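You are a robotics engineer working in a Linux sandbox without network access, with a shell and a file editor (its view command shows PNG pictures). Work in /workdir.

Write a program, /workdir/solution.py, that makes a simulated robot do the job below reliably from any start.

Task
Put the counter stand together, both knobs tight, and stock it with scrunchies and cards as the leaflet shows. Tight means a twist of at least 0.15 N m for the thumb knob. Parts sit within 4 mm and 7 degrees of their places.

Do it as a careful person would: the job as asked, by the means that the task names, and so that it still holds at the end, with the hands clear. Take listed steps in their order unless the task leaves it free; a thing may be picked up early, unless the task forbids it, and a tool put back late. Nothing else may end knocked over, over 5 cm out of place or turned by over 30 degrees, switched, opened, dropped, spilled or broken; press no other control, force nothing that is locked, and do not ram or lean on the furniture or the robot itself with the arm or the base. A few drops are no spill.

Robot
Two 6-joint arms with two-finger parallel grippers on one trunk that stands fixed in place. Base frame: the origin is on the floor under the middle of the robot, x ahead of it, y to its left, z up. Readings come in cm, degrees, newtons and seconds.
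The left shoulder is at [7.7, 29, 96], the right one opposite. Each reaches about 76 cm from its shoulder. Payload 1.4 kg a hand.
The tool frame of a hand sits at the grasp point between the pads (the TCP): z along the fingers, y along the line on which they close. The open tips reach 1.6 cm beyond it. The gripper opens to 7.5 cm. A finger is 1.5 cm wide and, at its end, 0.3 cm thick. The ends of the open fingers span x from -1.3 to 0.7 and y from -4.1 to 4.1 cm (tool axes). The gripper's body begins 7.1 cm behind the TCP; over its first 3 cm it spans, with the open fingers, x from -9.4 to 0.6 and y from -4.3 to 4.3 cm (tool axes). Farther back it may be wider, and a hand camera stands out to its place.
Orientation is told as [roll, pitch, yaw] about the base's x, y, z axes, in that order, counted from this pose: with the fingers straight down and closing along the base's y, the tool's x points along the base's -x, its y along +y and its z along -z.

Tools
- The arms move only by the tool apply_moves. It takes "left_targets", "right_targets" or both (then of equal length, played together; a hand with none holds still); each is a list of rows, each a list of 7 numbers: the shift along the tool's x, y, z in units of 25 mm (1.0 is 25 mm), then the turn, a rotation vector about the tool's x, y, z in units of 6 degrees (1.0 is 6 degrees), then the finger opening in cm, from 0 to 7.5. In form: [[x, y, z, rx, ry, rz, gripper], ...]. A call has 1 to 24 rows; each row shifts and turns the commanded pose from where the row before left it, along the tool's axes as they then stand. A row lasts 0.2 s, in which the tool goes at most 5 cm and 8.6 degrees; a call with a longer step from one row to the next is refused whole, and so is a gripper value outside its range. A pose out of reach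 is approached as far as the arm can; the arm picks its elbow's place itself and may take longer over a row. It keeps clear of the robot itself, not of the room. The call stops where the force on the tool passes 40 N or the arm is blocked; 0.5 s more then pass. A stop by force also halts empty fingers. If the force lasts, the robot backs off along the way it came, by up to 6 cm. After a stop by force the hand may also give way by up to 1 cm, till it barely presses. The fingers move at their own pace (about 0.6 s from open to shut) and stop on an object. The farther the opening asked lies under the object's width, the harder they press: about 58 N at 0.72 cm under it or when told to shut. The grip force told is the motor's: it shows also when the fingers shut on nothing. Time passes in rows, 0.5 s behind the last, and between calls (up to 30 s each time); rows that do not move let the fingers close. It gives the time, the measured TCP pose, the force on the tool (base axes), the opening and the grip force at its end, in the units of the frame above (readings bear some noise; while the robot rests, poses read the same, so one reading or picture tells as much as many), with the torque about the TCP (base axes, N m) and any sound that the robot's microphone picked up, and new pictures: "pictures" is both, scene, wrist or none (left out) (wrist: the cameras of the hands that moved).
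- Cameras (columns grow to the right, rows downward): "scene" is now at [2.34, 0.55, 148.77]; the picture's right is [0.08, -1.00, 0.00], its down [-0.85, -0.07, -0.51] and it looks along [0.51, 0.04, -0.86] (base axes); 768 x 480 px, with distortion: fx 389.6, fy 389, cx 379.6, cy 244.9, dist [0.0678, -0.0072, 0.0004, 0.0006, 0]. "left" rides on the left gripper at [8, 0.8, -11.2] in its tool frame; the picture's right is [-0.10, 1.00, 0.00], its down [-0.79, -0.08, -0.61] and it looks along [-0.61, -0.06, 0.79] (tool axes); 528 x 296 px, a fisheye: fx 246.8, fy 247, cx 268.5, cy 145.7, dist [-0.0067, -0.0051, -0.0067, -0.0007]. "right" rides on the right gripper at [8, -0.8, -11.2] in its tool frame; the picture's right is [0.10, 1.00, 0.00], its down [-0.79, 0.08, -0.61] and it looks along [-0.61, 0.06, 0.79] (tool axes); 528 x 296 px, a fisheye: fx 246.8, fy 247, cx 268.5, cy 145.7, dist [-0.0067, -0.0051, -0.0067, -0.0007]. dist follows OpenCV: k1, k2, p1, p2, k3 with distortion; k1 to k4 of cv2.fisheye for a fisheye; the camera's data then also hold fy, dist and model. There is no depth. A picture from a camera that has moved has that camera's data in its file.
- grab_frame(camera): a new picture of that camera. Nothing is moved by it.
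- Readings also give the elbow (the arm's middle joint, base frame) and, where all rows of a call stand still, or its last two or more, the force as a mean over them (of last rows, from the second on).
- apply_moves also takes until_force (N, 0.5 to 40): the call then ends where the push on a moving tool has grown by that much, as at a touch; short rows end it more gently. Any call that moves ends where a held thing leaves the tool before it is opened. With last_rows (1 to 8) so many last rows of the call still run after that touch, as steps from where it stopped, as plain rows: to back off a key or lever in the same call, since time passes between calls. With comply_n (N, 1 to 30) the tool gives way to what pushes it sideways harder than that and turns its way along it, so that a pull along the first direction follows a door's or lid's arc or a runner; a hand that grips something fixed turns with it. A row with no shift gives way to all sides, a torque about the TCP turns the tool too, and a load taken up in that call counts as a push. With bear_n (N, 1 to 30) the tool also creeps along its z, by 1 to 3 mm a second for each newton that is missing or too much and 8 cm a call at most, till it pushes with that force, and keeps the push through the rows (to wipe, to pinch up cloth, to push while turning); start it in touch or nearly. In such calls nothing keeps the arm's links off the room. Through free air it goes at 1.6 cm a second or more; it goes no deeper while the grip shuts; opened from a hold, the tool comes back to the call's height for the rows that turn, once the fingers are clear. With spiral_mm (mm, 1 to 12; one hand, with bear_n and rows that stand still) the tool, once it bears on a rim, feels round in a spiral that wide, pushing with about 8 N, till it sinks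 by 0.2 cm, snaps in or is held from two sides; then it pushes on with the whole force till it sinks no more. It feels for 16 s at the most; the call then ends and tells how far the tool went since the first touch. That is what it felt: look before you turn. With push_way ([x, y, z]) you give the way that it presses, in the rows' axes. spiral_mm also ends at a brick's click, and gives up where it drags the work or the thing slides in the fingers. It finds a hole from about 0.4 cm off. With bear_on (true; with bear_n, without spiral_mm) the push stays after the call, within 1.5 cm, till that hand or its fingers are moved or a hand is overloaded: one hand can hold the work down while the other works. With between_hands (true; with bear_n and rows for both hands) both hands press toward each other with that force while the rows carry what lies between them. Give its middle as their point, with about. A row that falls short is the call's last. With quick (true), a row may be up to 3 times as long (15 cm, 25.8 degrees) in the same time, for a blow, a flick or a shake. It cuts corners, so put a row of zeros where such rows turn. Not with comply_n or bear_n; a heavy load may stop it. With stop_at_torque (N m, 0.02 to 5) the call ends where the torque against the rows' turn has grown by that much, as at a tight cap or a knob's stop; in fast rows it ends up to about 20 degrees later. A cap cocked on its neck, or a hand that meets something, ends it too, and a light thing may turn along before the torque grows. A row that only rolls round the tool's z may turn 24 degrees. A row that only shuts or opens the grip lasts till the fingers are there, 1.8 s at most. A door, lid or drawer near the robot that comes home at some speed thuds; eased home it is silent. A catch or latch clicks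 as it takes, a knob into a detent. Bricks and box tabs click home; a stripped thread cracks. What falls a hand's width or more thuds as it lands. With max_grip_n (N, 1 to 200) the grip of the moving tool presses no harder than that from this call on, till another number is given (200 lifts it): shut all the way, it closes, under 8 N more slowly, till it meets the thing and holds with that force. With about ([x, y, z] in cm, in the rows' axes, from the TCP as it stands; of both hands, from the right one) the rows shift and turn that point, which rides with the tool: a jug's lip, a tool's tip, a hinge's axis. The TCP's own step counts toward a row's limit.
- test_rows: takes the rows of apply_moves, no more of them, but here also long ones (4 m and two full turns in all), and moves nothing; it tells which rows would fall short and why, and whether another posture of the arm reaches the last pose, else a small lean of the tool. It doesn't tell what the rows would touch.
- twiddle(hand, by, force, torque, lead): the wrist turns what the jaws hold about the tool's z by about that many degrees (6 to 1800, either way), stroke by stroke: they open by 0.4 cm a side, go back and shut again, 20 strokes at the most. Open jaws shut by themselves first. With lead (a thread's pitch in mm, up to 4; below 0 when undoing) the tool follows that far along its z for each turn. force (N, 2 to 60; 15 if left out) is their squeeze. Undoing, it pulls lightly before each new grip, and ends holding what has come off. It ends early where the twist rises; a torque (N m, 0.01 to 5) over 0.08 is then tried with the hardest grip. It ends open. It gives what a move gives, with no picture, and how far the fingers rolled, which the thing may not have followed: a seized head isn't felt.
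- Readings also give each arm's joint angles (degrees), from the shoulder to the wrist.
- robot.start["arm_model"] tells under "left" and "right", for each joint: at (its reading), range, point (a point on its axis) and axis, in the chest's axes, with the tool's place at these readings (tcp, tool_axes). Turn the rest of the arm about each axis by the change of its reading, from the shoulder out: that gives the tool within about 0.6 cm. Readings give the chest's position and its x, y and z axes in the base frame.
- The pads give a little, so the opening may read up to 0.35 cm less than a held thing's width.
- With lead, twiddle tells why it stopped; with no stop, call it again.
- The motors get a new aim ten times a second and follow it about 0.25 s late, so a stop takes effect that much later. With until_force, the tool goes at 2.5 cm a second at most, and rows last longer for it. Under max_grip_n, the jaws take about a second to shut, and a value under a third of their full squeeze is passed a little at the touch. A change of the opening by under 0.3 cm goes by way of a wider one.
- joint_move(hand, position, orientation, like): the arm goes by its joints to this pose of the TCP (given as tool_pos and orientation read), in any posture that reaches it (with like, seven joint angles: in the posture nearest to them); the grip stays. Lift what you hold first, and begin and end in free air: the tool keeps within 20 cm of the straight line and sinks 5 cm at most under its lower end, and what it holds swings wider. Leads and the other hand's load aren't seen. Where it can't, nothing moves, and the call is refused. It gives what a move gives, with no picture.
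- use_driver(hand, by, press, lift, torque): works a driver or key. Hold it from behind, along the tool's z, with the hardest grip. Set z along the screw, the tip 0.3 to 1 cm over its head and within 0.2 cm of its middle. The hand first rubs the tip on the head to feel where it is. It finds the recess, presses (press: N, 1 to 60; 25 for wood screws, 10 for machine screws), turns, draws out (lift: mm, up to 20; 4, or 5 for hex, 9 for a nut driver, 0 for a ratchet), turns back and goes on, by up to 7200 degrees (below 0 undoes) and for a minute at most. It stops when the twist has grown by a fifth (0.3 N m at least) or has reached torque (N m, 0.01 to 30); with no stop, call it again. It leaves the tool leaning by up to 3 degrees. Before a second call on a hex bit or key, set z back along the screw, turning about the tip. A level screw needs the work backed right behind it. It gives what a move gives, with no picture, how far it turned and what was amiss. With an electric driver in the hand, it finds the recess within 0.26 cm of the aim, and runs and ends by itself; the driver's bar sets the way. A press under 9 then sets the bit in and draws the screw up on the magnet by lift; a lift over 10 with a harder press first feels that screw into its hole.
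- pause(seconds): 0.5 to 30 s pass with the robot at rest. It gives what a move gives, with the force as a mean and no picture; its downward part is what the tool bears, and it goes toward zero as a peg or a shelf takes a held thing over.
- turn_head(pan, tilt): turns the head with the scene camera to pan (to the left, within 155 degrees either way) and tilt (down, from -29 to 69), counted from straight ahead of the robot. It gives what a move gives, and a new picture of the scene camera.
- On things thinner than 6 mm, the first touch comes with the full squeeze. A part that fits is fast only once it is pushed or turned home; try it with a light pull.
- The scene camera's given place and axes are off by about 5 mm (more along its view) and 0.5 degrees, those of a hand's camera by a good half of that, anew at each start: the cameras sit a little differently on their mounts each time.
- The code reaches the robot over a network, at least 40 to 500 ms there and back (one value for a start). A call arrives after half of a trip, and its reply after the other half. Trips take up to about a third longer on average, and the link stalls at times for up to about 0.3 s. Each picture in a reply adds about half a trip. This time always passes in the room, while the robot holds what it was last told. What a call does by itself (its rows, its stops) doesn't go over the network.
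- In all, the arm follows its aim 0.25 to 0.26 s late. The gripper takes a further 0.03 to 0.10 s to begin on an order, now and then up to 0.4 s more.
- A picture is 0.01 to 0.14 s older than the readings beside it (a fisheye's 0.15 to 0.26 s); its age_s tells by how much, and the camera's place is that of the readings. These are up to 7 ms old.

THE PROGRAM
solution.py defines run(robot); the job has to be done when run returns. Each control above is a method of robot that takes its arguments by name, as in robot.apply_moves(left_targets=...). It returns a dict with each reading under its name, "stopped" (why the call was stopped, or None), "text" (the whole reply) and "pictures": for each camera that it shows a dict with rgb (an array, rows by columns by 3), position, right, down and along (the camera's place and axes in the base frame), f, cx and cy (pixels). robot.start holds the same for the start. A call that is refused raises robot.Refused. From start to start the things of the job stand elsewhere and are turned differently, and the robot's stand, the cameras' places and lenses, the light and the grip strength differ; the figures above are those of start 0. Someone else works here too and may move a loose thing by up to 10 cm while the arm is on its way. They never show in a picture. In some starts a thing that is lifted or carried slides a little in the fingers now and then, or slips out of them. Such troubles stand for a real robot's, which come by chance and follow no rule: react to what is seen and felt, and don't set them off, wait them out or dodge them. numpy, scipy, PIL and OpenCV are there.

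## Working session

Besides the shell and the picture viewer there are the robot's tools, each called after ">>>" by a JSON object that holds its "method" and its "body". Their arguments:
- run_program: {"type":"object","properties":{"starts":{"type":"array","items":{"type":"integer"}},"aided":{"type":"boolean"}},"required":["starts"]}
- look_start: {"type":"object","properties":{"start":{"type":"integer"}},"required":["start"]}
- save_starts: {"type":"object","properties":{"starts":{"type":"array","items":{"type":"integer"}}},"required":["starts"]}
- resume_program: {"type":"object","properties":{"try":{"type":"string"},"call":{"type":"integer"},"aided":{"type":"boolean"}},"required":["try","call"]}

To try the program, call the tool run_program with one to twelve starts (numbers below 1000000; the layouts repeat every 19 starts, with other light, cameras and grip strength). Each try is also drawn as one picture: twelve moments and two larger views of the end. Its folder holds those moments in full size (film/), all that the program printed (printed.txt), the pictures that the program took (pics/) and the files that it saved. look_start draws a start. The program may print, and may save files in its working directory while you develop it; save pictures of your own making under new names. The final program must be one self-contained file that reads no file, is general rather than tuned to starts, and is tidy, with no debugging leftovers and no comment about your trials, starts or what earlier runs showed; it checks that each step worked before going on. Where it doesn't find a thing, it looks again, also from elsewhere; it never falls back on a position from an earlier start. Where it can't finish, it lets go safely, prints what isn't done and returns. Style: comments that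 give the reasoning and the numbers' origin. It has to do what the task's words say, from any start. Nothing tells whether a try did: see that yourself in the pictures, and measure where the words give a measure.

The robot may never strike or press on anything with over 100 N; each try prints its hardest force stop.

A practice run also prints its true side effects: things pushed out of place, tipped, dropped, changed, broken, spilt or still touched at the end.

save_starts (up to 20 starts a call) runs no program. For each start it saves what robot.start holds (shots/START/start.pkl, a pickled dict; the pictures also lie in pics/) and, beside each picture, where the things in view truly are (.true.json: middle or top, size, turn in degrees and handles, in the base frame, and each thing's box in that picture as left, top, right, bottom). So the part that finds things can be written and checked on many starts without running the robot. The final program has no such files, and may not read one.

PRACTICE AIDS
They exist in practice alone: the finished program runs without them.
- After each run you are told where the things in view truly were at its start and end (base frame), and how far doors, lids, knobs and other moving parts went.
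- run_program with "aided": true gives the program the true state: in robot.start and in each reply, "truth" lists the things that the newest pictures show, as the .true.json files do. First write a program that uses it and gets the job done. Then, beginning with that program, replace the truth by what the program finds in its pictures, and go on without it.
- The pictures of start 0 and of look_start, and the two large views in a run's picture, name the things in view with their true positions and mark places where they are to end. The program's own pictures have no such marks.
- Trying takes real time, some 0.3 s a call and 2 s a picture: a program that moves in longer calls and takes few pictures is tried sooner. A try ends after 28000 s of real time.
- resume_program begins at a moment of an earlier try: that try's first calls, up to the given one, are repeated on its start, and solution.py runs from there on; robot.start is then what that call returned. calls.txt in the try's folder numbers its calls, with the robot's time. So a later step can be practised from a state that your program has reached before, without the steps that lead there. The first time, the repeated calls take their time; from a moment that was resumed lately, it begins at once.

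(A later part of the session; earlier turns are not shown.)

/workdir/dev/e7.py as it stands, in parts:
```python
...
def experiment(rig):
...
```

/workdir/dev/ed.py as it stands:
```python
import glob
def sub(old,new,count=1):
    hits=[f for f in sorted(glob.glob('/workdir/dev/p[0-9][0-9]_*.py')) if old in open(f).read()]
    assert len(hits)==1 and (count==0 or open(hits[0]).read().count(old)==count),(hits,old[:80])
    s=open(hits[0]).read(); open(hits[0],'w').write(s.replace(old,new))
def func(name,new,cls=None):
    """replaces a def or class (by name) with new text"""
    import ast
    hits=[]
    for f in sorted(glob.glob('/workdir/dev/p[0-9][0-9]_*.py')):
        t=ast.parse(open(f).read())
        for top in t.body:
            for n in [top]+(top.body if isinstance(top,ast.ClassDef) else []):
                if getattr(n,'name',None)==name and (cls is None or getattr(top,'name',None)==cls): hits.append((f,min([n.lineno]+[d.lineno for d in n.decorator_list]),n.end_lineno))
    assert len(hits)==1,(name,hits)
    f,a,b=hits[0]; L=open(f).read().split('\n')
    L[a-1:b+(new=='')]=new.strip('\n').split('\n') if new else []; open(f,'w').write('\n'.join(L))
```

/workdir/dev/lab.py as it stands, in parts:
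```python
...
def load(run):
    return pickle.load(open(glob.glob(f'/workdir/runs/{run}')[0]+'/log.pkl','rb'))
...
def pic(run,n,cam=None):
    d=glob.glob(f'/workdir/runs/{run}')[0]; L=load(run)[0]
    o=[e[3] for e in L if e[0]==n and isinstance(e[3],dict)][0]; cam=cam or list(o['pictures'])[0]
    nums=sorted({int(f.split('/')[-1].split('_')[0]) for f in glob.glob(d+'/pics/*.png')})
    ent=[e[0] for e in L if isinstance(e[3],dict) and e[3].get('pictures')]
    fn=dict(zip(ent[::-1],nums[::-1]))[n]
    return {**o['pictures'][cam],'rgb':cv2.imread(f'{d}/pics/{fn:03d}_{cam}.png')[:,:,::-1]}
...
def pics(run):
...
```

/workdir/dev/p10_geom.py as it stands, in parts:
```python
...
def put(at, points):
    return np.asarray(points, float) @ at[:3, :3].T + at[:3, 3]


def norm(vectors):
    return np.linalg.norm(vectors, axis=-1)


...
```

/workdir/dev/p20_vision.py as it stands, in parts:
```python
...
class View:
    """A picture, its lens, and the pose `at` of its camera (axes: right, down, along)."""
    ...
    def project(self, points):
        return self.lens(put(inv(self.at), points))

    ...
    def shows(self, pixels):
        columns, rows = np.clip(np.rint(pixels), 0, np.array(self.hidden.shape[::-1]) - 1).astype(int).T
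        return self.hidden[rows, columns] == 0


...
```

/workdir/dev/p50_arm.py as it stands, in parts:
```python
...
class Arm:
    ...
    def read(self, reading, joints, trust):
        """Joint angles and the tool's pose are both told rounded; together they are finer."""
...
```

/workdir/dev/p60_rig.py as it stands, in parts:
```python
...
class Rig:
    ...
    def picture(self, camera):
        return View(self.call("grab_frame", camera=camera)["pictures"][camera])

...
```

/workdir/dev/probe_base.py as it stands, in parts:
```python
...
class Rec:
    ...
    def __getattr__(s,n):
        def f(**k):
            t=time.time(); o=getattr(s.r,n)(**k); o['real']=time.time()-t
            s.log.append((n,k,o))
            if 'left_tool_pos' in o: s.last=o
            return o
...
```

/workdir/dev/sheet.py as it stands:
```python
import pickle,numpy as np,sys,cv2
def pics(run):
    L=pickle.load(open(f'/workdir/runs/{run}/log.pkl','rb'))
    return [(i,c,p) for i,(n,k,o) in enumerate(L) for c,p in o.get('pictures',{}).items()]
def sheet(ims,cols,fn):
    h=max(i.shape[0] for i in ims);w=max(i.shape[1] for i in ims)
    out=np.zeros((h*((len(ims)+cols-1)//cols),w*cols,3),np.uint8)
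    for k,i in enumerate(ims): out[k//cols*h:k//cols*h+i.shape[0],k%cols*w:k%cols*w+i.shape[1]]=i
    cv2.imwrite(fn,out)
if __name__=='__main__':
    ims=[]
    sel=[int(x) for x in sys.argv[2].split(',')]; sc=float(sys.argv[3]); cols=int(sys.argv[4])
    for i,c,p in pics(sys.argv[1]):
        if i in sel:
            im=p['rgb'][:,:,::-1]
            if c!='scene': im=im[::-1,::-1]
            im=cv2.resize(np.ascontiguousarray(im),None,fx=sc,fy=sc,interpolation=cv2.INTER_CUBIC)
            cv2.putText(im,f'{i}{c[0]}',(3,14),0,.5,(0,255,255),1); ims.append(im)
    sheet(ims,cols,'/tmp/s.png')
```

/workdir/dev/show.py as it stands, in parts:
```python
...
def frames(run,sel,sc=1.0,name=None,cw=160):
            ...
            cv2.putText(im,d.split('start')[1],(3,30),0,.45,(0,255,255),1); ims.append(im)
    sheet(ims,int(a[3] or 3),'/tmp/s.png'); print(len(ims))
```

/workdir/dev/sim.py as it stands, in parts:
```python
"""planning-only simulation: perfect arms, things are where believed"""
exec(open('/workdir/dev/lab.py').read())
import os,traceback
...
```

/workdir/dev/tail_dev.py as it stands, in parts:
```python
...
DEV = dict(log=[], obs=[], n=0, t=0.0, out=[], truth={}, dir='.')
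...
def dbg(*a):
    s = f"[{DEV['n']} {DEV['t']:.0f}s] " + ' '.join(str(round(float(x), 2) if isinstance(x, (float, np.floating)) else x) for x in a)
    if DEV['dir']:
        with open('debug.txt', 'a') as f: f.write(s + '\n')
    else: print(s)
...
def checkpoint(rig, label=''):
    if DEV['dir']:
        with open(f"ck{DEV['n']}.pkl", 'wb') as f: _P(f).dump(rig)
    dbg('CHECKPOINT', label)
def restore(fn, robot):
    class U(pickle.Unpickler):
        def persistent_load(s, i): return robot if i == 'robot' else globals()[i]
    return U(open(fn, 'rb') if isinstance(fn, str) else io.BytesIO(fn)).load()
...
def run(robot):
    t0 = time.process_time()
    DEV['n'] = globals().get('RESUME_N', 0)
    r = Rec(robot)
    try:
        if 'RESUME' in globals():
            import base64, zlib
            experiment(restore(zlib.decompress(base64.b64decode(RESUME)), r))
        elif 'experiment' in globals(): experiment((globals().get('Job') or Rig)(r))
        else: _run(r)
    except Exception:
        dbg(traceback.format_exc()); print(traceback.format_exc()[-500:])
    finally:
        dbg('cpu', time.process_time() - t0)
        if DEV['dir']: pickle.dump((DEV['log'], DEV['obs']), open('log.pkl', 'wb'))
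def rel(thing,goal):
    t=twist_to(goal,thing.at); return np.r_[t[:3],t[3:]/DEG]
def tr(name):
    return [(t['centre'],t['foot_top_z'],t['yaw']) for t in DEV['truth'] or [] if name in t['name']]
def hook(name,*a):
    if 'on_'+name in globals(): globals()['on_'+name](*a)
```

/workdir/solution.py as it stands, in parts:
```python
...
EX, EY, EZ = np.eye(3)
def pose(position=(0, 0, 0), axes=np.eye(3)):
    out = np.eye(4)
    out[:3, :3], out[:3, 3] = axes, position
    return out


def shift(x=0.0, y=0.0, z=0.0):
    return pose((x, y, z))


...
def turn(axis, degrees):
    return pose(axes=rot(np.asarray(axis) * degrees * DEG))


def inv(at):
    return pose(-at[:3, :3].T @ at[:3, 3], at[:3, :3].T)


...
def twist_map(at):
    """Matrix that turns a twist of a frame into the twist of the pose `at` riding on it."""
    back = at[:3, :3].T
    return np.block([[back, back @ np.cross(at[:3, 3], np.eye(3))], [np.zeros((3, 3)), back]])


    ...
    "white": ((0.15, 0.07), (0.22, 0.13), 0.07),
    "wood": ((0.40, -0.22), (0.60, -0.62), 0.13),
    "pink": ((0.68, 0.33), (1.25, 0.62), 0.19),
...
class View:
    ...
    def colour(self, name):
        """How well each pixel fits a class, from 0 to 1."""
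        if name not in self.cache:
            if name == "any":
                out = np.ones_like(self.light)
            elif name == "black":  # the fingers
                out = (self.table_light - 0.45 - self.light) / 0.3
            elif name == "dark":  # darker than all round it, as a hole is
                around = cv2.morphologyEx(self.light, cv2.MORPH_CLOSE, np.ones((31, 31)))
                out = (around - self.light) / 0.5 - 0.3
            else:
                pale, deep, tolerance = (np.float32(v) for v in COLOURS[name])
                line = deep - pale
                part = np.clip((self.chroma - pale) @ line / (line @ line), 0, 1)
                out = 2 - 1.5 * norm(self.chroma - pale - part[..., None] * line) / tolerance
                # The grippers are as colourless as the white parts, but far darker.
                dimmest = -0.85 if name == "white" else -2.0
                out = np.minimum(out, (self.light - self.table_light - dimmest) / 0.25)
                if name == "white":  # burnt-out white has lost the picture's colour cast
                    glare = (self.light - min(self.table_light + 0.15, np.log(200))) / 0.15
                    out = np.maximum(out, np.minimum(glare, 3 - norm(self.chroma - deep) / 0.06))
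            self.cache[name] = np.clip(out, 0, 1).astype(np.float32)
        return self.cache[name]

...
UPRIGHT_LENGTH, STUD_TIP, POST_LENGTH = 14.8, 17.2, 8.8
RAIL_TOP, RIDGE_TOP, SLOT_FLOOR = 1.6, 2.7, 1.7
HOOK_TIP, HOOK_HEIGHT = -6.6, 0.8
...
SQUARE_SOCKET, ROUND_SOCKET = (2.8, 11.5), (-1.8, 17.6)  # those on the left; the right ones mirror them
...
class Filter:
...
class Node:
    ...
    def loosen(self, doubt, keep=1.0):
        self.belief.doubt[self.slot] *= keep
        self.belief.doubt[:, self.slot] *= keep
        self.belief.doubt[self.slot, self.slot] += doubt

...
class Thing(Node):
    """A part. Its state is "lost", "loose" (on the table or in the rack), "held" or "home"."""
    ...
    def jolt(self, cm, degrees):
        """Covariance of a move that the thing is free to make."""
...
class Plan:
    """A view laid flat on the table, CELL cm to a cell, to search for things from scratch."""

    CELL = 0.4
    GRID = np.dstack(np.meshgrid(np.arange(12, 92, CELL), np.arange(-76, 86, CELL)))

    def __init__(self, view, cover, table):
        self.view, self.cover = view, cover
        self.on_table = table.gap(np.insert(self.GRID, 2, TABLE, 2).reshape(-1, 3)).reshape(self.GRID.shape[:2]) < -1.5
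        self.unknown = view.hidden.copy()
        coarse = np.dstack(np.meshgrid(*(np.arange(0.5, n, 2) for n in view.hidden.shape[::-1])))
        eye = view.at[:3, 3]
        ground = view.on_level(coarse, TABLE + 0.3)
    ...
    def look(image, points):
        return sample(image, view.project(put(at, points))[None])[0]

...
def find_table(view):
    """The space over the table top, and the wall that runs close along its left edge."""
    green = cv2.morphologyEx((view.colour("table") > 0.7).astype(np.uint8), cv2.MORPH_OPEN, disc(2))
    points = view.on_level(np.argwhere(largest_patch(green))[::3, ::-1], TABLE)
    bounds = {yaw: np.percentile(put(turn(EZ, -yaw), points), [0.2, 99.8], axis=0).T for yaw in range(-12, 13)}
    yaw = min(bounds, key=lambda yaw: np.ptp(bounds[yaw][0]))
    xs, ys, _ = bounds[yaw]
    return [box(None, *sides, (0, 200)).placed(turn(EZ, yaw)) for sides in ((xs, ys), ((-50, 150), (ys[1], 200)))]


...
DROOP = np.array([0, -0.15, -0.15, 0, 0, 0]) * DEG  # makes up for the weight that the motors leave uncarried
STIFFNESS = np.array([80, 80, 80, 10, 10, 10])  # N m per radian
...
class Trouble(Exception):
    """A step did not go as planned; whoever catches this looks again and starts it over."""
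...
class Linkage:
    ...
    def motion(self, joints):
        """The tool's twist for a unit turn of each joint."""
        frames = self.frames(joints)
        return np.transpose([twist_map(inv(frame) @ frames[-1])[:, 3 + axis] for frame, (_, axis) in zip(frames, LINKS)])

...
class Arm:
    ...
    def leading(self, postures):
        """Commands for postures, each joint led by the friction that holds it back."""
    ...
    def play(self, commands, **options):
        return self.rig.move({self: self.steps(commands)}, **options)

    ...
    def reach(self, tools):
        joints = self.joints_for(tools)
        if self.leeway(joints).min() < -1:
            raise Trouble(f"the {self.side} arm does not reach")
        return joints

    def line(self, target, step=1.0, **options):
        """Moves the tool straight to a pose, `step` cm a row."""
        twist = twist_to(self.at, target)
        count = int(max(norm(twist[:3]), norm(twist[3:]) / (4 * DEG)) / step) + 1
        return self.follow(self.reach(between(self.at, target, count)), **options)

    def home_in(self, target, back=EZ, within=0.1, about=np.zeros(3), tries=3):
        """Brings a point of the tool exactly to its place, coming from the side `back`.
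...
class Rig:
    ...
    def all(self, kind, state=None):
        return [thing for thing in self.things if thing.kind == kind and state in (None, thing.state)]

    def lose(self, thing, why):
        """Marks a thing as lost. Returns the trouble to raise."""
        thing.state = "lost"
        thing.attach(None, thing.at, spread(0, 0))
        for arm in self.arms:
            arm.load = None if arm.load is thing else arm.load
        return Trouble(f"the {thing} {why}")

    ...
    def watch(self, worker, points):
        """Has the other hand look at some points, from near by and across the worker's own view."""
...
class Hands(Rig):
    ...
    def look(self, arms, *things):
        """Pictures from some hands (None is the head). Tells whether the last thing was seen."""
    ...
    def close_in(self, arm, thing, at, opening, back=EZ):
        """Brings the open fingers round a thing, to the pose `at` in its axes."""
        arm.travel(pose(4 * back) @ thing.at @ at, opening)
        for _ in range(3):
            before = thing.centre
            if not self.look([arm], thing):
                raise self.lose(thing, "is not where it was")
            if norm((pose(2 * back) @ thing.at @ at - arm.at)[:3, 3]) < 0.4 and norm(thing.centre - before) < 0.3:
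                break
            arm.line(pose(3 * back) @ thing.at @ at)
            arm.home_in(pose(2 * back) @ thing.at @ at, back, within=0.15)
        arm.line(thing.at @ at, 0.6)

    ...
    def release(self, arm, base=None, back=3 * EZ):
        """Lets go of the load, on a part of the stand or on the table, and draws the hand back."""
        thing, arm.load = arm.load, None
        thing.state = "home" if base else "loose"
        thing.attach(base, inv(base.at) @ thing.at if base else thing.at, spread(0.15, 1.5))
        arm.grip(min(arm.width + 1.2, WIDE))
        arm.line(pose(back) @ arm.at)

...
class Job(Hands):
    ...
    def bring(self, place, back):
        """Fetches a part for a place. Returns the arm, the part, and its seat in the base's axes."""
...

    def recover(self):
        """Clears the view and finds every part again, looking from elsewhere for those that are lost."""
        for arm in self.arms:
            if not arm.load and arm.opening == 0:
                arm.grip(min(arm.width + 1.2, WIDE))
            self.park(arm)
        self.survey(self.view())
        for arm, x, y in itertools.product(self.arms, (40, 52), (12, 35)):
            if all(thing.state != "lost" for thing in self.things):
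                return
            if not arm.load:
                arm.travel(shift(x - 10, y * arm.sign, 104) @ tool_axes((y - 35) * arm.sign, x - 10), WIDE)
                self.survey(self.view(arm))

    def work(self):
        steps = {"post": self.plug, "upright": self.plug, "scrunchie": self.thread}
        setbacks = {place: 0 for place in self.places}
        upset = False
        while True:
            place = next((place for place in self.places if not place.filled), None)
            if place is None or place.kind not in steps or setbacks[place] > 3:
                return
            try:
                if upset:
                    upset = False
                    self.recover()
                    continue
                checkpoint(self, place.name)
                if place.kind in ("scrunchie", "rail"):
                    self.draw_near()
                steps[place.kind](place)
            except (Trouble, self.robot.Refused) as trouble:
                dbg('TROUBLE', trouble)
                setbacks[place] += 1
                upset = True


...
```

```bash
cd /workdir/dev; cat > fr.py <<'EOF'
#!/usr/bin/env python3
"""fr.py [-s scale] [-c cols] [-n name] [-w cropw] run:n,n-m ... ; prints the fits of things matching -p"""
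from show import *
import argparse
P=argparse.ArgumentParser(); P.add_argument('-s',type=float,default=1); P.add_argument('-c',type=int,default=3); P.add_argument('-n'); P.add_argument('-p'); P.add_argument('-w',type=int,default=160); P.add_argument('x',nargs='+'); A=P.parse_args()
ims=[]
for x in A.x:
    run,sel=x.split(':'); run=run.replace('.','_start'); S=set()
    for s in sel.split(','):
        s=[int(v) for v in s.split('-')]; S|=set(range(s[0],s[-1]+1))
    for im in frames(run,S,A.s,A.n,A.w): cv2.putText(im,run.split('start')[1],(3,30),0,.45,(0,255,255),1); ims.append(im)
    if A.p: print(run,' '.join(f"{b['n']}{b['cam'][0]}:{b['name'].split()[-1][:2]} m{b['match']:.2f} d{b['due']:.0f} s{b['surprise']:.0f}|" for b in pickle.load(open(f'/workdir/runs/{run}/log.pkl','rb'))[1] if b['n'] in S and any(p in b['name'] for p in A.p.split(',')) and b['due']>0))
sheet(ims,A.c,'/tmp/s.png'); print(len(ims))
EOF
chmod +x fr.py; ./fr.py -p upright,'pink scr','white scr' 015.10:170-176,179 015.8:235 015.15:329 015.2:315
```

```text
015_start10 170l:up m0.69 d72 s0| 170l:up m0.75 d74 s2| 173r:up m0.73 d10 s0| 173r:up m0.72 d97 s1| 176r:up m0.74 d2 s0| 176r:up m0.35 d83 s0| 176r:up m0.36 d80 s0| 179s:sc m1.00 d20 s0| 179s:sc m1.00 d23 s0| 179s:sc m1.00 d17 s0| 179s:up m0.93 d31 s0|
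015_start8 235l:up m1.00 d9 s0| 235l:sc m0.00 d62 s0| 235l:sc m0.00 d62 s0|
015_start15 329l:sc m0.11 d53 s1| 329l:sc m0.31 d60 s4|
015_start2 315l:up m0.20 d66 s0| 315l:up m0.17 d64 s0| 315l:sc m0.92 d48 s5|
7
```

View /tmp/s.png

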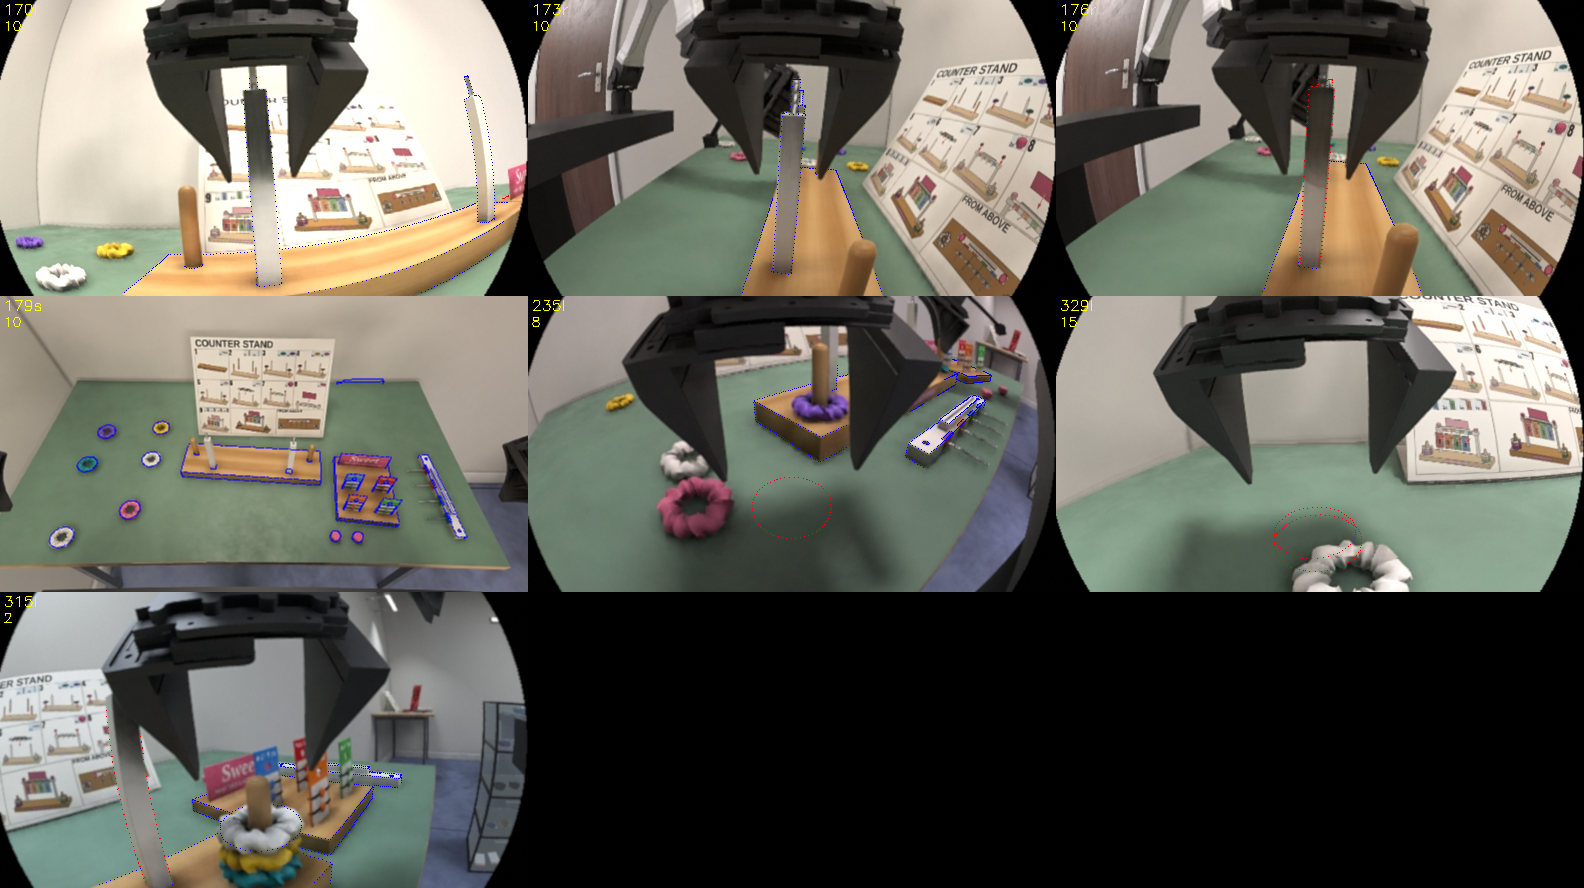

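```bash
cd /workdir/dev; cat > a_.py <<'EOF'
exec(open('/workdir/dev/lab.py').read())
C=[]
for run in ('015_start2','015_start8','015_start15','015_start10'):
    obs=load(run)[1]
    for n,name,k,o in pics(run):
        if name!='grab_frame' or n<150 or n%3: continue
        bs=[b for b in obs if b['n']==n and 'upright' in b['name'] and b['at'][2,2]>.99 and b['due']>25]
        if not bs: continue
        v=View(o['pictures'][k['camera']]); b=bs[0]; v.at=b['view']; px=v.project(put(b['at'],[(0,0,z) for z in (3,5,7,9,11,13)]))
        for p in px:
            if np.sort(norm(b['fit']-p))[3]<20 and v.shows(p[None])[0]: x,y=np.rint(p).astype(int); C.append([*v.chroma[y,x],v.light[y,x]-v.table_light])
C=np.array(C); print(len(C)); print(np.percentile(C,[3,10,25,50,75,90,97],axis=0).T)
print(np.histogram2d(C[:,1],C[:,0],[np.arange(-.15,.26,.05),np.arange(0,.46,.05)])[0].astype(int))
EOF
python3 a_.py
```

```text
189
[[ 0.19  0.21  0.24  0.27  0.29  0.31  0.43]
 [-0.04 -0.01  0.01  0.03  0.06  0.08  0.12]
 [-0.88 -0.39 -0.18 -0.05  0.03  0.11  0.2 ]]
[[ 0  0  0  0  0  0  0  0  0]
 [ 0  0  0  0  0  0  0  0  1]
 [ 0  0  0  0  1  8 16  0  0]
 [ 0  0  0  5 23 62 10  0  0]
 [ 0  0  0  1 31 16  0  0  0]
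 [ 0  0  0  4  2  0  0  0  0]
 [ 0  0  0  1  0  0  0  0  1]
 [ 0  0  0  0  0  0  0  0  0]]
```

```bash
cd /workdir/dev; python3 - <<'EOF'
from ed import *
sub('''    "wood": ((0.40''','''    "warm": ((0.22, 0.08), (0.31, 0.0), 0.06),  # white in the light that the plinth throws back
    "wood": ((0.40''')
sub('''                dimmest = -0.85 if name == "white" else -2.0''','''                dimmest = -0.95 if name in ("white", "warm") else -2.0''')
sub('''out = np.maximum(out, np.minimum(glare, 3 - norm(self.chroma - deep) / 0.06))''','''out = np.max([out, self.colour("warm"), np.minimum(glare, 3 - norm(self.chroma - deep) / 0.06)], 0)''')
sub('np.arange(12, 92, CELL)','np.arange(12, 88, CELL)')
sub('''    xs, ys, _ = bounds[yaw]
''','''    xs, ys = bounds[yaw][0] - (0, 4), bounds[yaw][1]  # the strip along the back wall is out of reach anyway
''')
sub('''            if not self.look([arm], thing):
                raise self.lose(thing, "is not where it was")''','''            if not self.look([arm], thing) and thing.state == "loose":
                raise self.lose(thing, "is not where it was")''')
func('press','''
    def press(self, tools, forces, about=np.zeros(3), led=False):
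        """Goes through poses, a row each, pushing at a point of the tool with forces in N.

        The joints are springs, so a push is a command beyond the pose. Each joint is wound
        up by its own share; a plain step downward would swing the soft wrist aside.
        """
        postures = self.reach(np.array(tools))
        wind = []
        for joints, tool, force in zip(postures, tools, np.broadcast_to(forces, (len(tools), 3))):
            torques = force @ (twist_map(pose(about, tool[:3, :3].T)) @ self.linkage.motion(joints))[:3] / 100
            wind.append(torques / STIFFNESS)
        if led:
            return self.play(np.add(self.leading(postures)[:-1], wind))
        self.goal, self.lead = postures[-1], np.zeros(6)
        return self.play(postures + DROOP + wind)
''')
sub('''    def recover(self):''','''    def lay(self, place):
        """Lays the rail over both studs. It circles on their tips until it drops."""
        arm, rail, seat = self.bring(place, (STUD + 1.5) * EZ)
        uprights = self.all("upright")

        def over(up, x=0.0, y=0.0, yaw=0.0):
            return self.plinth.at @ seat @ shift(x, y, up) @ turn(EZ, yaw) @ inv(rail.local)

        def heights():
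            return put(inv(self.plinth.at @ seat) @ rail.at, [(0, side * SQUARE_SOCKET[1], 0) for side in (1, -1)])[:, 2]

        far = max(uprights, key=lambda upright: (inv(arm.at) @ upright.at)[0, 3])
        eyes = [arm] + self.watch(arm, put(far.at, [(0, 0, UPRIGHT_LENGTH + 0.5), (0, 0, STUD_TIP + 3.5)]))
        for _ in range(4):
            rail.loosen(rail.jolt(0.2, 3))
            for up in (0.9, 0.4):
                self.look(eyes, rail)
                arm.home_in(over(STUD + up), about=rail.local[:3, 3])
            self.look(eyes, rail)
            dbg('rail', rel(rail, self.plinth.at @ seat), tr('rail'), tr('upright'))
            checkpoint(self, 'over')
            middle = rail.local[:3, 3]
            arm.line(over(STUD - 0.2), 0.15)
            dbg('touch', heights())
            for radius in (0.1, 0.2, 0.3, 0.4, 0.5, 0.35):
                up = min(heights().mean() - 0.2, STUD)
                arm.press([over(up, radius * np.cos(i * np.pi / 4), radius * np.sin(i * np.pi / 4), 2.5 * radius * np.sin(i * np.pi / 6))
                           for i in range(24)], -3 * EZ, middle, led=True)
                dbg('circled', radius, heights(), rel(rail, self.plinth.at @ seat))
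                if heights().max() < STUD - 0.8:
                    break
            for _ in range(3):
                up = heights().mean()
                arm.press([over(max(up - 0.08 * i, 0)) @ turn(EZ, 0) for i in range(12)], -5 * EZ, middle)
                dbg('pushed', heights())
                if heights().max() < 0.2 or heights().mean() > up - 0.2:
                    break
            arm.press([arm.at] * 3, 0 * EZ)
            self.plinth.loosen(self.plinth.jolt(0.2, 0.5))
            rail.loosen(rail.jolt(0.2, 3))
            self.look(eyes, rail)
            dbg('seen', heights(), rel(rail, self.plinth.at @ seat), tr('rail'))
            if heights().max() < 0.5:
                self.release(arm, self.plinth)
                return
            arm.line(shift(z=STUD + 1.2 - heights().min()) @ arm.at, 0.4)
        raise Trouble("the rail does not go over the studs")

    def recover(self):''')
sub('"scrunchie": self.thread}','"scrunchie": self.thread, "rail": self.lay}')
sub('''RAIL_TOP, RIDGE_TOP''','''STUD = STUD_TIP - UPRIGHT_LENGTH
RAIL_TOP, RIDGE_TOP''')
EOF
cat > build.py <<'EOF'
#!/usr/bin/env python3
"""build.py final | dev [exp.py] [015.2:315 ...]"""
import sys,glob,base64,zlib,pickle
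src=''.join(open(f).read().rstrip('\n')+'\n\n\n' for f in sorted(glob.glob('/workdir/dev/p[0-9][0-9]_*.py'))).rstrip('\n')+'\n'
a=sys.argv[1:]
if a[0]!='final':
    src+=open('/workdir/dev/tail_dev.py').read(); R=[]
    for x in a[1:]:
        if x.endswith('.py'): src+=open('/workdir/dev/'+x).read(); continue
        run,n=x.split(':'); d='/workdir/runs/'+run.replace('.','_start')
        o=[e[3] for e in pickle.load(open(d+'/log.pkl','rb'))[0] if e[0]<=int(n) and isinstance(e[3],dict) and 'left_tool_pos' in e[3]][-1]
        R.append((list(o['left_tool_pos'])+list(o['right_tool_pos']),int(n),base64.b64encode(zlib.compress(open(f'{d}/ck{n}.pkl','rb').read()))))
    if R: src+=f"\nRESUME={R!r}\n"
compile(src,'solution.py','exec')
open('/workdir/solution.py','w').write(src); print(len(src.split('\n')),'lines')
EOF
python3 - <<'EOF'
s=open('tail_dev.py').read()
s=s.replace("""    DEV['n'] = globals().get('RESUME_N', 0)
""","""    if 'RESUME' in globals():
        here = list(robot.start.get('left_tool_pos', [0] * 3)) + list(robot.start.get('right_tool_pos', [0] * 3))
        _, DEV['n'], blob = min(RESUME, key=lambda e: norm(np.subtract(e[0], here)))
""").replace("""experiment(restore(zlib.decompress(base64.b64decode(RESUME)), r))""","""job = restore(zlib.decompress(base64.b64decode(blob)), r)
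            for t in job.things:
                new = Thing(Filter(), t.kind, t.colour)
                for k, v in vars(new).items():
                    if k in ('shape', 'skin', 'rests', 'middle') or k not in vars(t): setattr(t, k, v)
            hook('restored', job)
            if 'experiment' in globals(): experiment(job)
            else: job.work(); checkpoint(job, 'end')""")
open('tail_dev.py','w').write(s)
EOF
./build.py dev 015.2:315
```

```text
1938 lines
```

>>> {"method": "resume_program", "body": {"try": "015_start2", "call": 315, "aided": true}}

```text
start 2: the program ran to its end; ended at 894 s after 234 calls; force stops 0; side effects: none; picture: runs/016_start2/film.png
truly, at the start (base frame, cm): stand plinth middle [58.5, 2.9, 75.3], turned -91.0 degrees; stand upright middle [34.8, 21.4, 74.8], turned 108.0 degrees; scrunchie post middle [48.4, 18.4, 78.4], turned -80.0 degrees; stand upright middle [42.7, 19.6, 74.8], turned 81.0 degrees; scrunchie post middle [49.3, 8.5, 78.4], turned -81.0 degrees; hook rail middle [43.8, -7.4, 75.3], turned -89.0 degrees; header card middle [56.9, -30.8, 77.6], turned -89.0 degrees; hang card middle [48.4, -35.1, 78.8], turned -89.0 degrees; hang card middle [41.6, -26.9, 78.8], turned -89.0 degrees; hang card middle [41.8, -35.3, 78.8], turned -89.0 degrees; hang card middle [48.2, -26.7, 78.8], turned -89.0 degrees; stand scrunchie middle [56.2, 52.5, 74.7], turned -40.0 degrees; stand scrunchie middle [38.3, 36.2, 74.7], turned -157.0 degrees; stand scrunchie middle [71.6, 34.3, 74.7], turned -112.0 degrees; stand scrunchie middle [46.5, 48.5, 74.7], turned -1.0 degrees; stand scrunchie middle [73.7, 47.8, 74.7], turned -117.0 degrees
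truly, at the end (base frame, cm): stand plinth middle [42.0, 1.9, 75.3], turned -90.0 degrees; stand upright middle [44.9, 13.3, 83.4], turned 0.0 degrees; scrunchie post middle [40.4, 19.4, 79.2], turned -91.0 degrees; stand upright middle [44.8, -9.7, 83.4], turned 0.0 degrees; scrunchie post middle [40.3, -15.9, 79.2], turned -101.0 degrees; hook rail middle [55.7, -6.3, 75.3], turned 90.0 degrees; header card middle [56.9, -30.8, 77.6], turned -89.0 degrees; hang card middle [48.4, -35.1, 78.8], turned -89.0 degrees; hang card middle [41.6, -26.9, 78.8], turned -89.0 degrees; hang card middle [41.8, -35.3, 78.8], turned -89.0 degrees; hang card middle [48.2, -26.7, 78.8], turned -89.0 degrees; stand scrunchie middle [40.7, 19.3, 77.3], turned -87.0 degrees; stand scrunchie middle [40.5, 19.4, 78.7], turned 155.0 degrees; stand scrunchie middle [40.5, -16.1, 80.1], turned -157.0 degrees; stand scrunchie middle [40.5, -15.9, 77.3], turned -63.0 degrees; stand scrunchie middle [40.6, -16.0, 78.7], turned -148.0 degrees
```

```bash
cd /workdir/runs; cut -c1-250 016*/debug.txt | head -60
```

```text
[315 0s] CHECKPOINT rail
[374 629s] TROUBLE no way to bring the white rail to its place
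[376 633s] CHECKPOINT rail
[431 713s] TROUBLE no way to bring the white rail to its place
[433 718s] CHECKPOINT rail
[491 805s] TROUBLE no way to bring the white rail to its place
[493 809s] CHECKPOINT rail
[549 894s] TROUBLE no way to bring the white rail to its place
[549 894s] CHECKPOINT end
[549 894s] cpu 61.75
```

```bash
cd /workdir; ls; ls dev; wc -l dev/p*.py; cat dev/build.py; cat dev/tail_dev.py
```

```text
dev
pics
runs
shots
solution.py
start0
a_.py
ba.py
ba1.0.pkl
ba2.2.pkl
ba4.pkl
build.py
cal13.pkl
e1.py
e2.py
e3.py
e4.py
e5.py
e6.py
e7.py
ed.py
fr.py
lab.py
layouts.pkl
old_parts.py
p10_geom.py
p20_vision.py
p30_parts.py
p40_world.py
p50_arm.py
p60_rig.py
p70_hands.py
p80_job.py
probe_base.py
s1.py
sheet.py
show.py
sim.py
t_cal.py
t_cal2.py
t_cal3.py
t_survey.py
tail_dev.py
   81 dev/p10_geom.py
  351 dev/p20_vision.py
   76 dev/p30_parts.py
  248 dev/p40_world.py
  368 dev/p50_arm.py
  174 dev/p60_rig.py
  202 dev/p70_hands.py
  343 dev/p80_job.py
   65 dev/probe_base.py
 1908 total
#!/usr/bin/env python3
"""build.py final | dev [exp.py] [015.2:315 ...]"""
import sys,glob,base64,zlib,pickle
src=''.join(open(f).read().rstrip('\n')+'\n\n\n' for f in sorted(glob.glob('/workdir/dev/p[0-9][0-9]_*.py'))).rstrip('\n')+'\n'
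a=sys.argv[1:]
if a[0]!='final':
    src+=open('/workdir/dev/tail_dev.py').read(); R=[]
    for x in a[1:]:
        if x.endswith('.py'): src+=open('/workdir/dev/'+x).read(); continue
        run,n=x.split(':'); d='/workdir/runs/'+run.replace('.','_start')
        o=[e[3] for e in pickle.load(open(d+'/log.pkl','rb'))[0] if e[0]<=int(n) and isinstance(e[3],dict) and 'left_tool_pos' in e[3]][-1]
        R.append((list(o['left_tool_pos'])+list(o['right_tool_pos']),int(n),base64.b64encode(zlib.compress(open(f'{d}/ck{n}.pkl','rb').read()))))
    if R: src+=f"\nRESUME={R!r}\n"
compile(src,'solution.py','exec')
open('/workdir/solution.py','w').write(src); print(len(src.split('\n')),'lines')

# ================= DEV HARNESS (not part of the final file)
import pickle, io, time, traceback, os, sys
np.set_printoptions(precision=2, suppress=True, linewidth=200)
DEV = dict(log=[], obs=[], n=0, t=0.0, out=[], truth={}, dir='.')
def _slim(o):
    o = dict(o)
    if 'pictures' in o: o['pictures'] = {c: {k: v for k, v in p.items() if k != 'rgb'} for c, p in o['pictures'].items()}
    return o
def dbg(*a):
    s = f"[{DEV['n']} {DEV['t']:.0f}s] " + ' '.join(str(round(float(x), 2) if isinstance(x, (float, np.floating)) else x) for x in a)
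    if DEV['dir']:
        with open('debug.txt', 'a') as f: f.write(s + '\n')
    else: print(s)
class Rec:
    def __init__(s, robot):
        s.r = robot; s.Refused = robot.Refused; s.start = robot.start; DEV['log'].append((DEV['n'], 'start', {}, _slim(robot.start)))
        DEV['truth'] = robot.start.get('truth')
    def __getattr__(s, n):
        def f(**k):
            try: o = getattr(s.r, n)(**k)
            except s.Refused as e:
                DEV['log'].append((DEV['n'], n, k, str(e))); dbg('REFUSED', n, str(e)[:300]); raise
            DEV['n'] += 1; DEV['t'] = o.get('t', DEV['t'])
            DEV['log'].append((DEV['n'], n, k, _slim(o)))
            if 'truth' in o: DEV['truth'] = o['truth']
            extra = [l for l in o['text'].split('\n') if not l.startswith(('t:', 'left_', 'right_', 'chest', 'head pan', 'left joints', 'right joints')) and l.strip()]
            if extra and n not in ('grab_frame', 'turn_head'): dbg('  >', n, ' | '.join(extra)[:600])
            return o
        return f
class _P(pickle.Pickler):
    def persistent_id(s, o):
        if isinstance(o, Rec): return 'robot'
        if isinstance(o, type) and o.__module__ == Rig.__module__ and globals().get(o.__name__) is o: return o.__name__
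def checkpoint(rig, label=''):
    if DEV['dir']:
        with open(f"ck{DEV['n']}.pkl", 'wb') as f: _P(f).dump(rig)
    dbg('CHECKPOINT', label)
def restore(fn, robot):
    class U(pickle.Unpickler):
        def persistent_load(s, i): return robot if i == 'robot' else globals()[i]
    return U(open(fn, 'rb') if isinstance(fn, str) else io.BytesIO(fn)).load()
_obs = Filter.observe
def _observe(self, view, node, shape, cover, *a, **k):
    g = inv(view.camera.at) @ node.at
    fit = _obs(self, view, node, shape, cover, *a, **k)
    px = lambda at: Outline(view, shape, at, fit.cover).pixels.astype(np.float32)
    DEV['obs'].append(dict(n=view.n, cam=view.cam, name=str(node) if isinstance(node, Thing) else 'fingers', guess=px(view.at @ g),
                           fit=px(view.at @ g @ inv(fit.guess) @ fit.at), match=fit.match, due=fit.due, surprise=fit.surprise, good=fit.good,
                           at=node.at, view=view.at, away=twist_to(fit.guess, fit.at)))
    return fit
Filter.observe = _observe
_vi = View.__init__
def _vinit(self, picture):
    _vi(self, picture); self.n = DEV['n']
    self.cam = ([c for c, p in DEV['log'][-1][3].get('pictures', {}).items() if list(p['position']) == list(picture['position'])] + ['?'])[0] if DEV['log'] else '?'
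View.__init__ = _vinit
_run = globals().get('run')
def run(robot):
    t0 = time.process_time()
    if 'RESUME' in globals():
        here = list(robot.start.get('left_tool_pos', [0] * 3)) + list(robot.start.get('right_tool_pos', [0] * 3))
        _, DEV['n'], blob = min(RESUME, key=lambda e: norm(np.subtract(e[0], here)))
    r = Rec(robot)
    try:
        if 'RESUME' in globals():
            import base64, zlib
            job = restore(zlib.decompress(base64.b64decode(blob)), r)
            for t in job.things:
                new = Thing(Filter(), t.kind, t.colour)
                for k, v in vars(new).items():
                    if k in ('shape', 'skin', 'rests', 'middle') or k not in vars(t): setattr(t, k, v)
            hook('restored', job)
            if 'experiment' in globals(): experiment(job)
            else: job.work(); checkpoint(job, 'end')
        elif 'experiment' in globals(): experiment((globals().get('Job') or Rig)(r))
        else: _run(r)
    except Exception:
        dbg(traceback.format_exc()); print(traceback.format_exc()[-500:])
    finally:
        dbg('cpu', time.process_time() - t0)
        if DEV['dir']: pickle.dump((DEV['log'], DEV['obs']), open('log.pkl', 'wb'))
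def rel(thing,goal):
    t=twist_to(goal,thing.at); return np.r_[t[:3],t[3:]/DEG]
def tr(name):
    return [(t['centre'],t['foot_top_z'],t['yaw']) for t in DEV['truth'] or [] if name in t['name']]
def hook(name,*a):
    if 'on_'+name in globals(): globals()['on_'+name](*a)
```

```bash
cd /workdir/dev; cat p10_geom.py p30_parts.py
```

```text
import itertools

import cv2
import numpy as np
from scipy.spatial import ConvexHull
from scipy.spatial.transform import Rotation

# ---------------------------------------------------------------- poses
# A pose is a 4 x 4 matrix, lengths are in cm. A "twist" is a small change of a
# pose in its own axes: three shifts, then a rotation vector in radians.

DEG = np.pi / 180
EX, EY, EZ = np.eye(3)


def pose(position=(0, 0, 0), axes=np.eye(3)):
    out = np.eye(4)
    out[:3, :3], out[:3, 3] = axes, position
    return out


def shift(x=0.0, y=0.0, z=0.0):
    return pose((x, y, z))


def rot(vector):
    return cv2.Rodrigues(np.array(vector, float))[0]


def turn(axis, degrees):
    return pose(axes=rot(np.asarray(axis) * degrees * DEG))


def inv(at):
    return pose(-at[:3, :3].T @ at[:3, 3], at[:3, :3].T)


def moved(at, twist):
    return at @ pose(twist[:3], rot(twist[3:]))


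def twist_to(start, end):
    step = inv(start) @ end
    return np.r_[step[:3, 3], Rotation.from_matrix(step[:3, :3]).as_rotvec()]


def twist_map(at):
    """Matrix that turns a twist of a frame into the twist of the pose `at` riding on it."""
    back = at[:3, :3].T
    return np.block([[back, back @ np.cross(at[:3, 3], np.eye(3))], [np.zeros((3, 3)), back]])


def put(at, points):
    return np.asarray(points, float) @ at[:3, :3].T + at[:3, 3]


def norm(vectors):
    return np.linalg.norm(vectors, axis=-1)


def unit(vectors):
    return np.asarray(vectors) / np.maximum(norm(vectors), 1e-9)[..., None]


def heading(vector):
    return np.arctan2(vector[1], vector[0]) / DEG


def wrap(degrees, period=360):
    return (degrees + period / 2) % period - period / 2


def angle(a, b):
    return np.arccos(np.clip(unit(a) @ unit(b), -1, 1)) / DEG


def spread(cm, degrees):
    """Covariance of a twist from its standard deviations (one or three of each)."""
    return np.diag(np.r_[np.ones(3) * cm + 1e-3, (np.ones(3) * degrees + 1e-2) * DEG] ** 2)


# ---------------------------------------------------------------- the kit
# Sizes are measured on pictures of the parts. A part's origin is the middle of its
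# underside as it stands in the finished stand, x to the back, y to the left, z up.

TABLE = 74.0
PLINTH_TOP, SOCKET_DEPTH = 2.6, 1.8
UPRIGHT_LENGTH, STUD_TIP, POST_LENGTH = 14.8, 17.2, 8.8
STUD = STUD_TIP - UPRIGHT_LENGTH
RAIL_TOP, RIDGE_TOP, SLOT_FLOOR = 1.6, 2.7, 1.7
HOOK_TIP, HOOK_HEIGHT = -6.6, 0.8
CARD_HEIGHT, CARD_HOLE = 8.5, 6.45
SQUARE_SOCKET, ROUND_SOCKET = (2.8, 11.5), (-1.8, 17.6)  # those on the left; the right ones mirror them

# From the leaflet: which hook takes which card, and the scrunchies on the left (1) and
# the right (-1) post from the bottom up.
HOOKS = {"red": 7.8, "orange": 2.6, "green": -2.6, "blue": -7.8}
STACKS = {1: ("purple", "pink", "white"), -1: ("teal", "yellow", "white")}

# The rack that the cards come in; they lean back 3 degrees in their slots.
CARD_SLOTS = [shift(x, y, 0.6) @ turn(EY, 3) for x in (-7.75, -1.15) for y in (-4.2, 4.2)]
HEADER_SLOT = shift(7.55, 0, 0.6) @ turn(EY, 3)


def rectangle(xs, ys, z=0.0):
    return [(xs[0], ys[0], z), (xs[1], ys[0], z), (xs[1], ys[1], z), (xs[0], ys[1], z)]


def plinth_shape(colour):
    shape = box(colour, (-5.5, 5.5), (-21, 21), (0, PLINTH_TOP))
    for side in (-1, 1):
        shape += mark("dark", ring(1.15, PLINTH_TOP, 4) + (SQUARE_SOCKET[0], side * SQUARE_SOCKET[1], 0))
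        shape += mark("dark", ring(0.81, PLINTH_TOP) + (ROUND_SOCKET[0], side * ROUND_SOCKET[1], 0))
    return shape


def upright_shape(colour):
    return (box(colour, (-0.77, 0.77), (-0.77, 0.77), (0, UPRIGHT_LENGTH))
            + turned("any", (0.28, UPRIGHT_LENGTH), (0.28, STUD_TIP)))


def rail_shape(colour):
    shape = box(colour, (-1.19, 1.19), (-13.08, 13.08), (0, RAIL_TOP))
    shape += box(colour, (-0.6, 0.6), (-7.3, 7.3), (1, RIDGE_TOP))
    for side in (-1, 1):
        shape += mark("dark", ring(0.35, RAIL_TOP, 12) + (0, side * SQUARE_SOCKET[1], 0))
    for label, y in HOOKS.items():
        shape += mark(label, rectangle((-1.25, -0.78), (y - 1.39, y + 1.39), RAIL_TOP))
        shape += box(None, (HOOK_TIP, -1.2), (y - 0.2, y + 0.2), (HOOK_HEIGHT - 0.2, HOOK_HEIGHT + 0.2))
    return shape


def card_shape(colour):
    print_on = shift(x=-0.1) @ turn(EY, -90)  # x of this frame runs up the card's front
    face = mark("any", ring(0.5) + (CARD_HOLE, 0, 0)) + mark("any", rectangle((0.3, 5.5), (-1.95, 1.95)))
    return box(colour, (-0.1, 0.1), (-2.2, 2.2), (0, CARD_HEIGHT)) + face.placed(print_on)


def rest(tip_over=0, lift=0.0):
    """A way to lie on the table: tipped over backwards by so many degrees."""
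    return shift(z=lift) @ turn(EY, tip_over)


# For each kind: its shape from its colour, and its ways to lie.
KINDS = {
    "plinth": (plinth_shape, [rest()]),
    "rack": (lambda colour: box(colour, (-10.38, 10.38), (-7.95, 7.95), (0, 1.8)), [rest()]),
    "rail": (rail_shape, [rest()]),
    "upright": (upright_shape, [rest(90, 0.8)]),
    "post": (lambda colour: turned(colour, (0.79, 0), (0.79, 8.25), (0.5, 8.7)), [rest(), rest(90, 0.8)]),
    "scrunchie": (lambda colour: turned(colour, (2.2, 0), (2.7, 0.45), (2.7, 0.95), (2.2, 1.4)), [rest()]),
    "knob": (lambda colour: turned(colour, (1.21, 0.1), (1.21, 1.8)), [rest(), rest(90, 1.2)]),
    "header": (lambda colour: box(colour, (-0.1, 0.1), (-7, 7), (0, 6)), [rest(90, 0.1)]),
    "card": (card_shape, [rest(90, 0.2)]),
}
```

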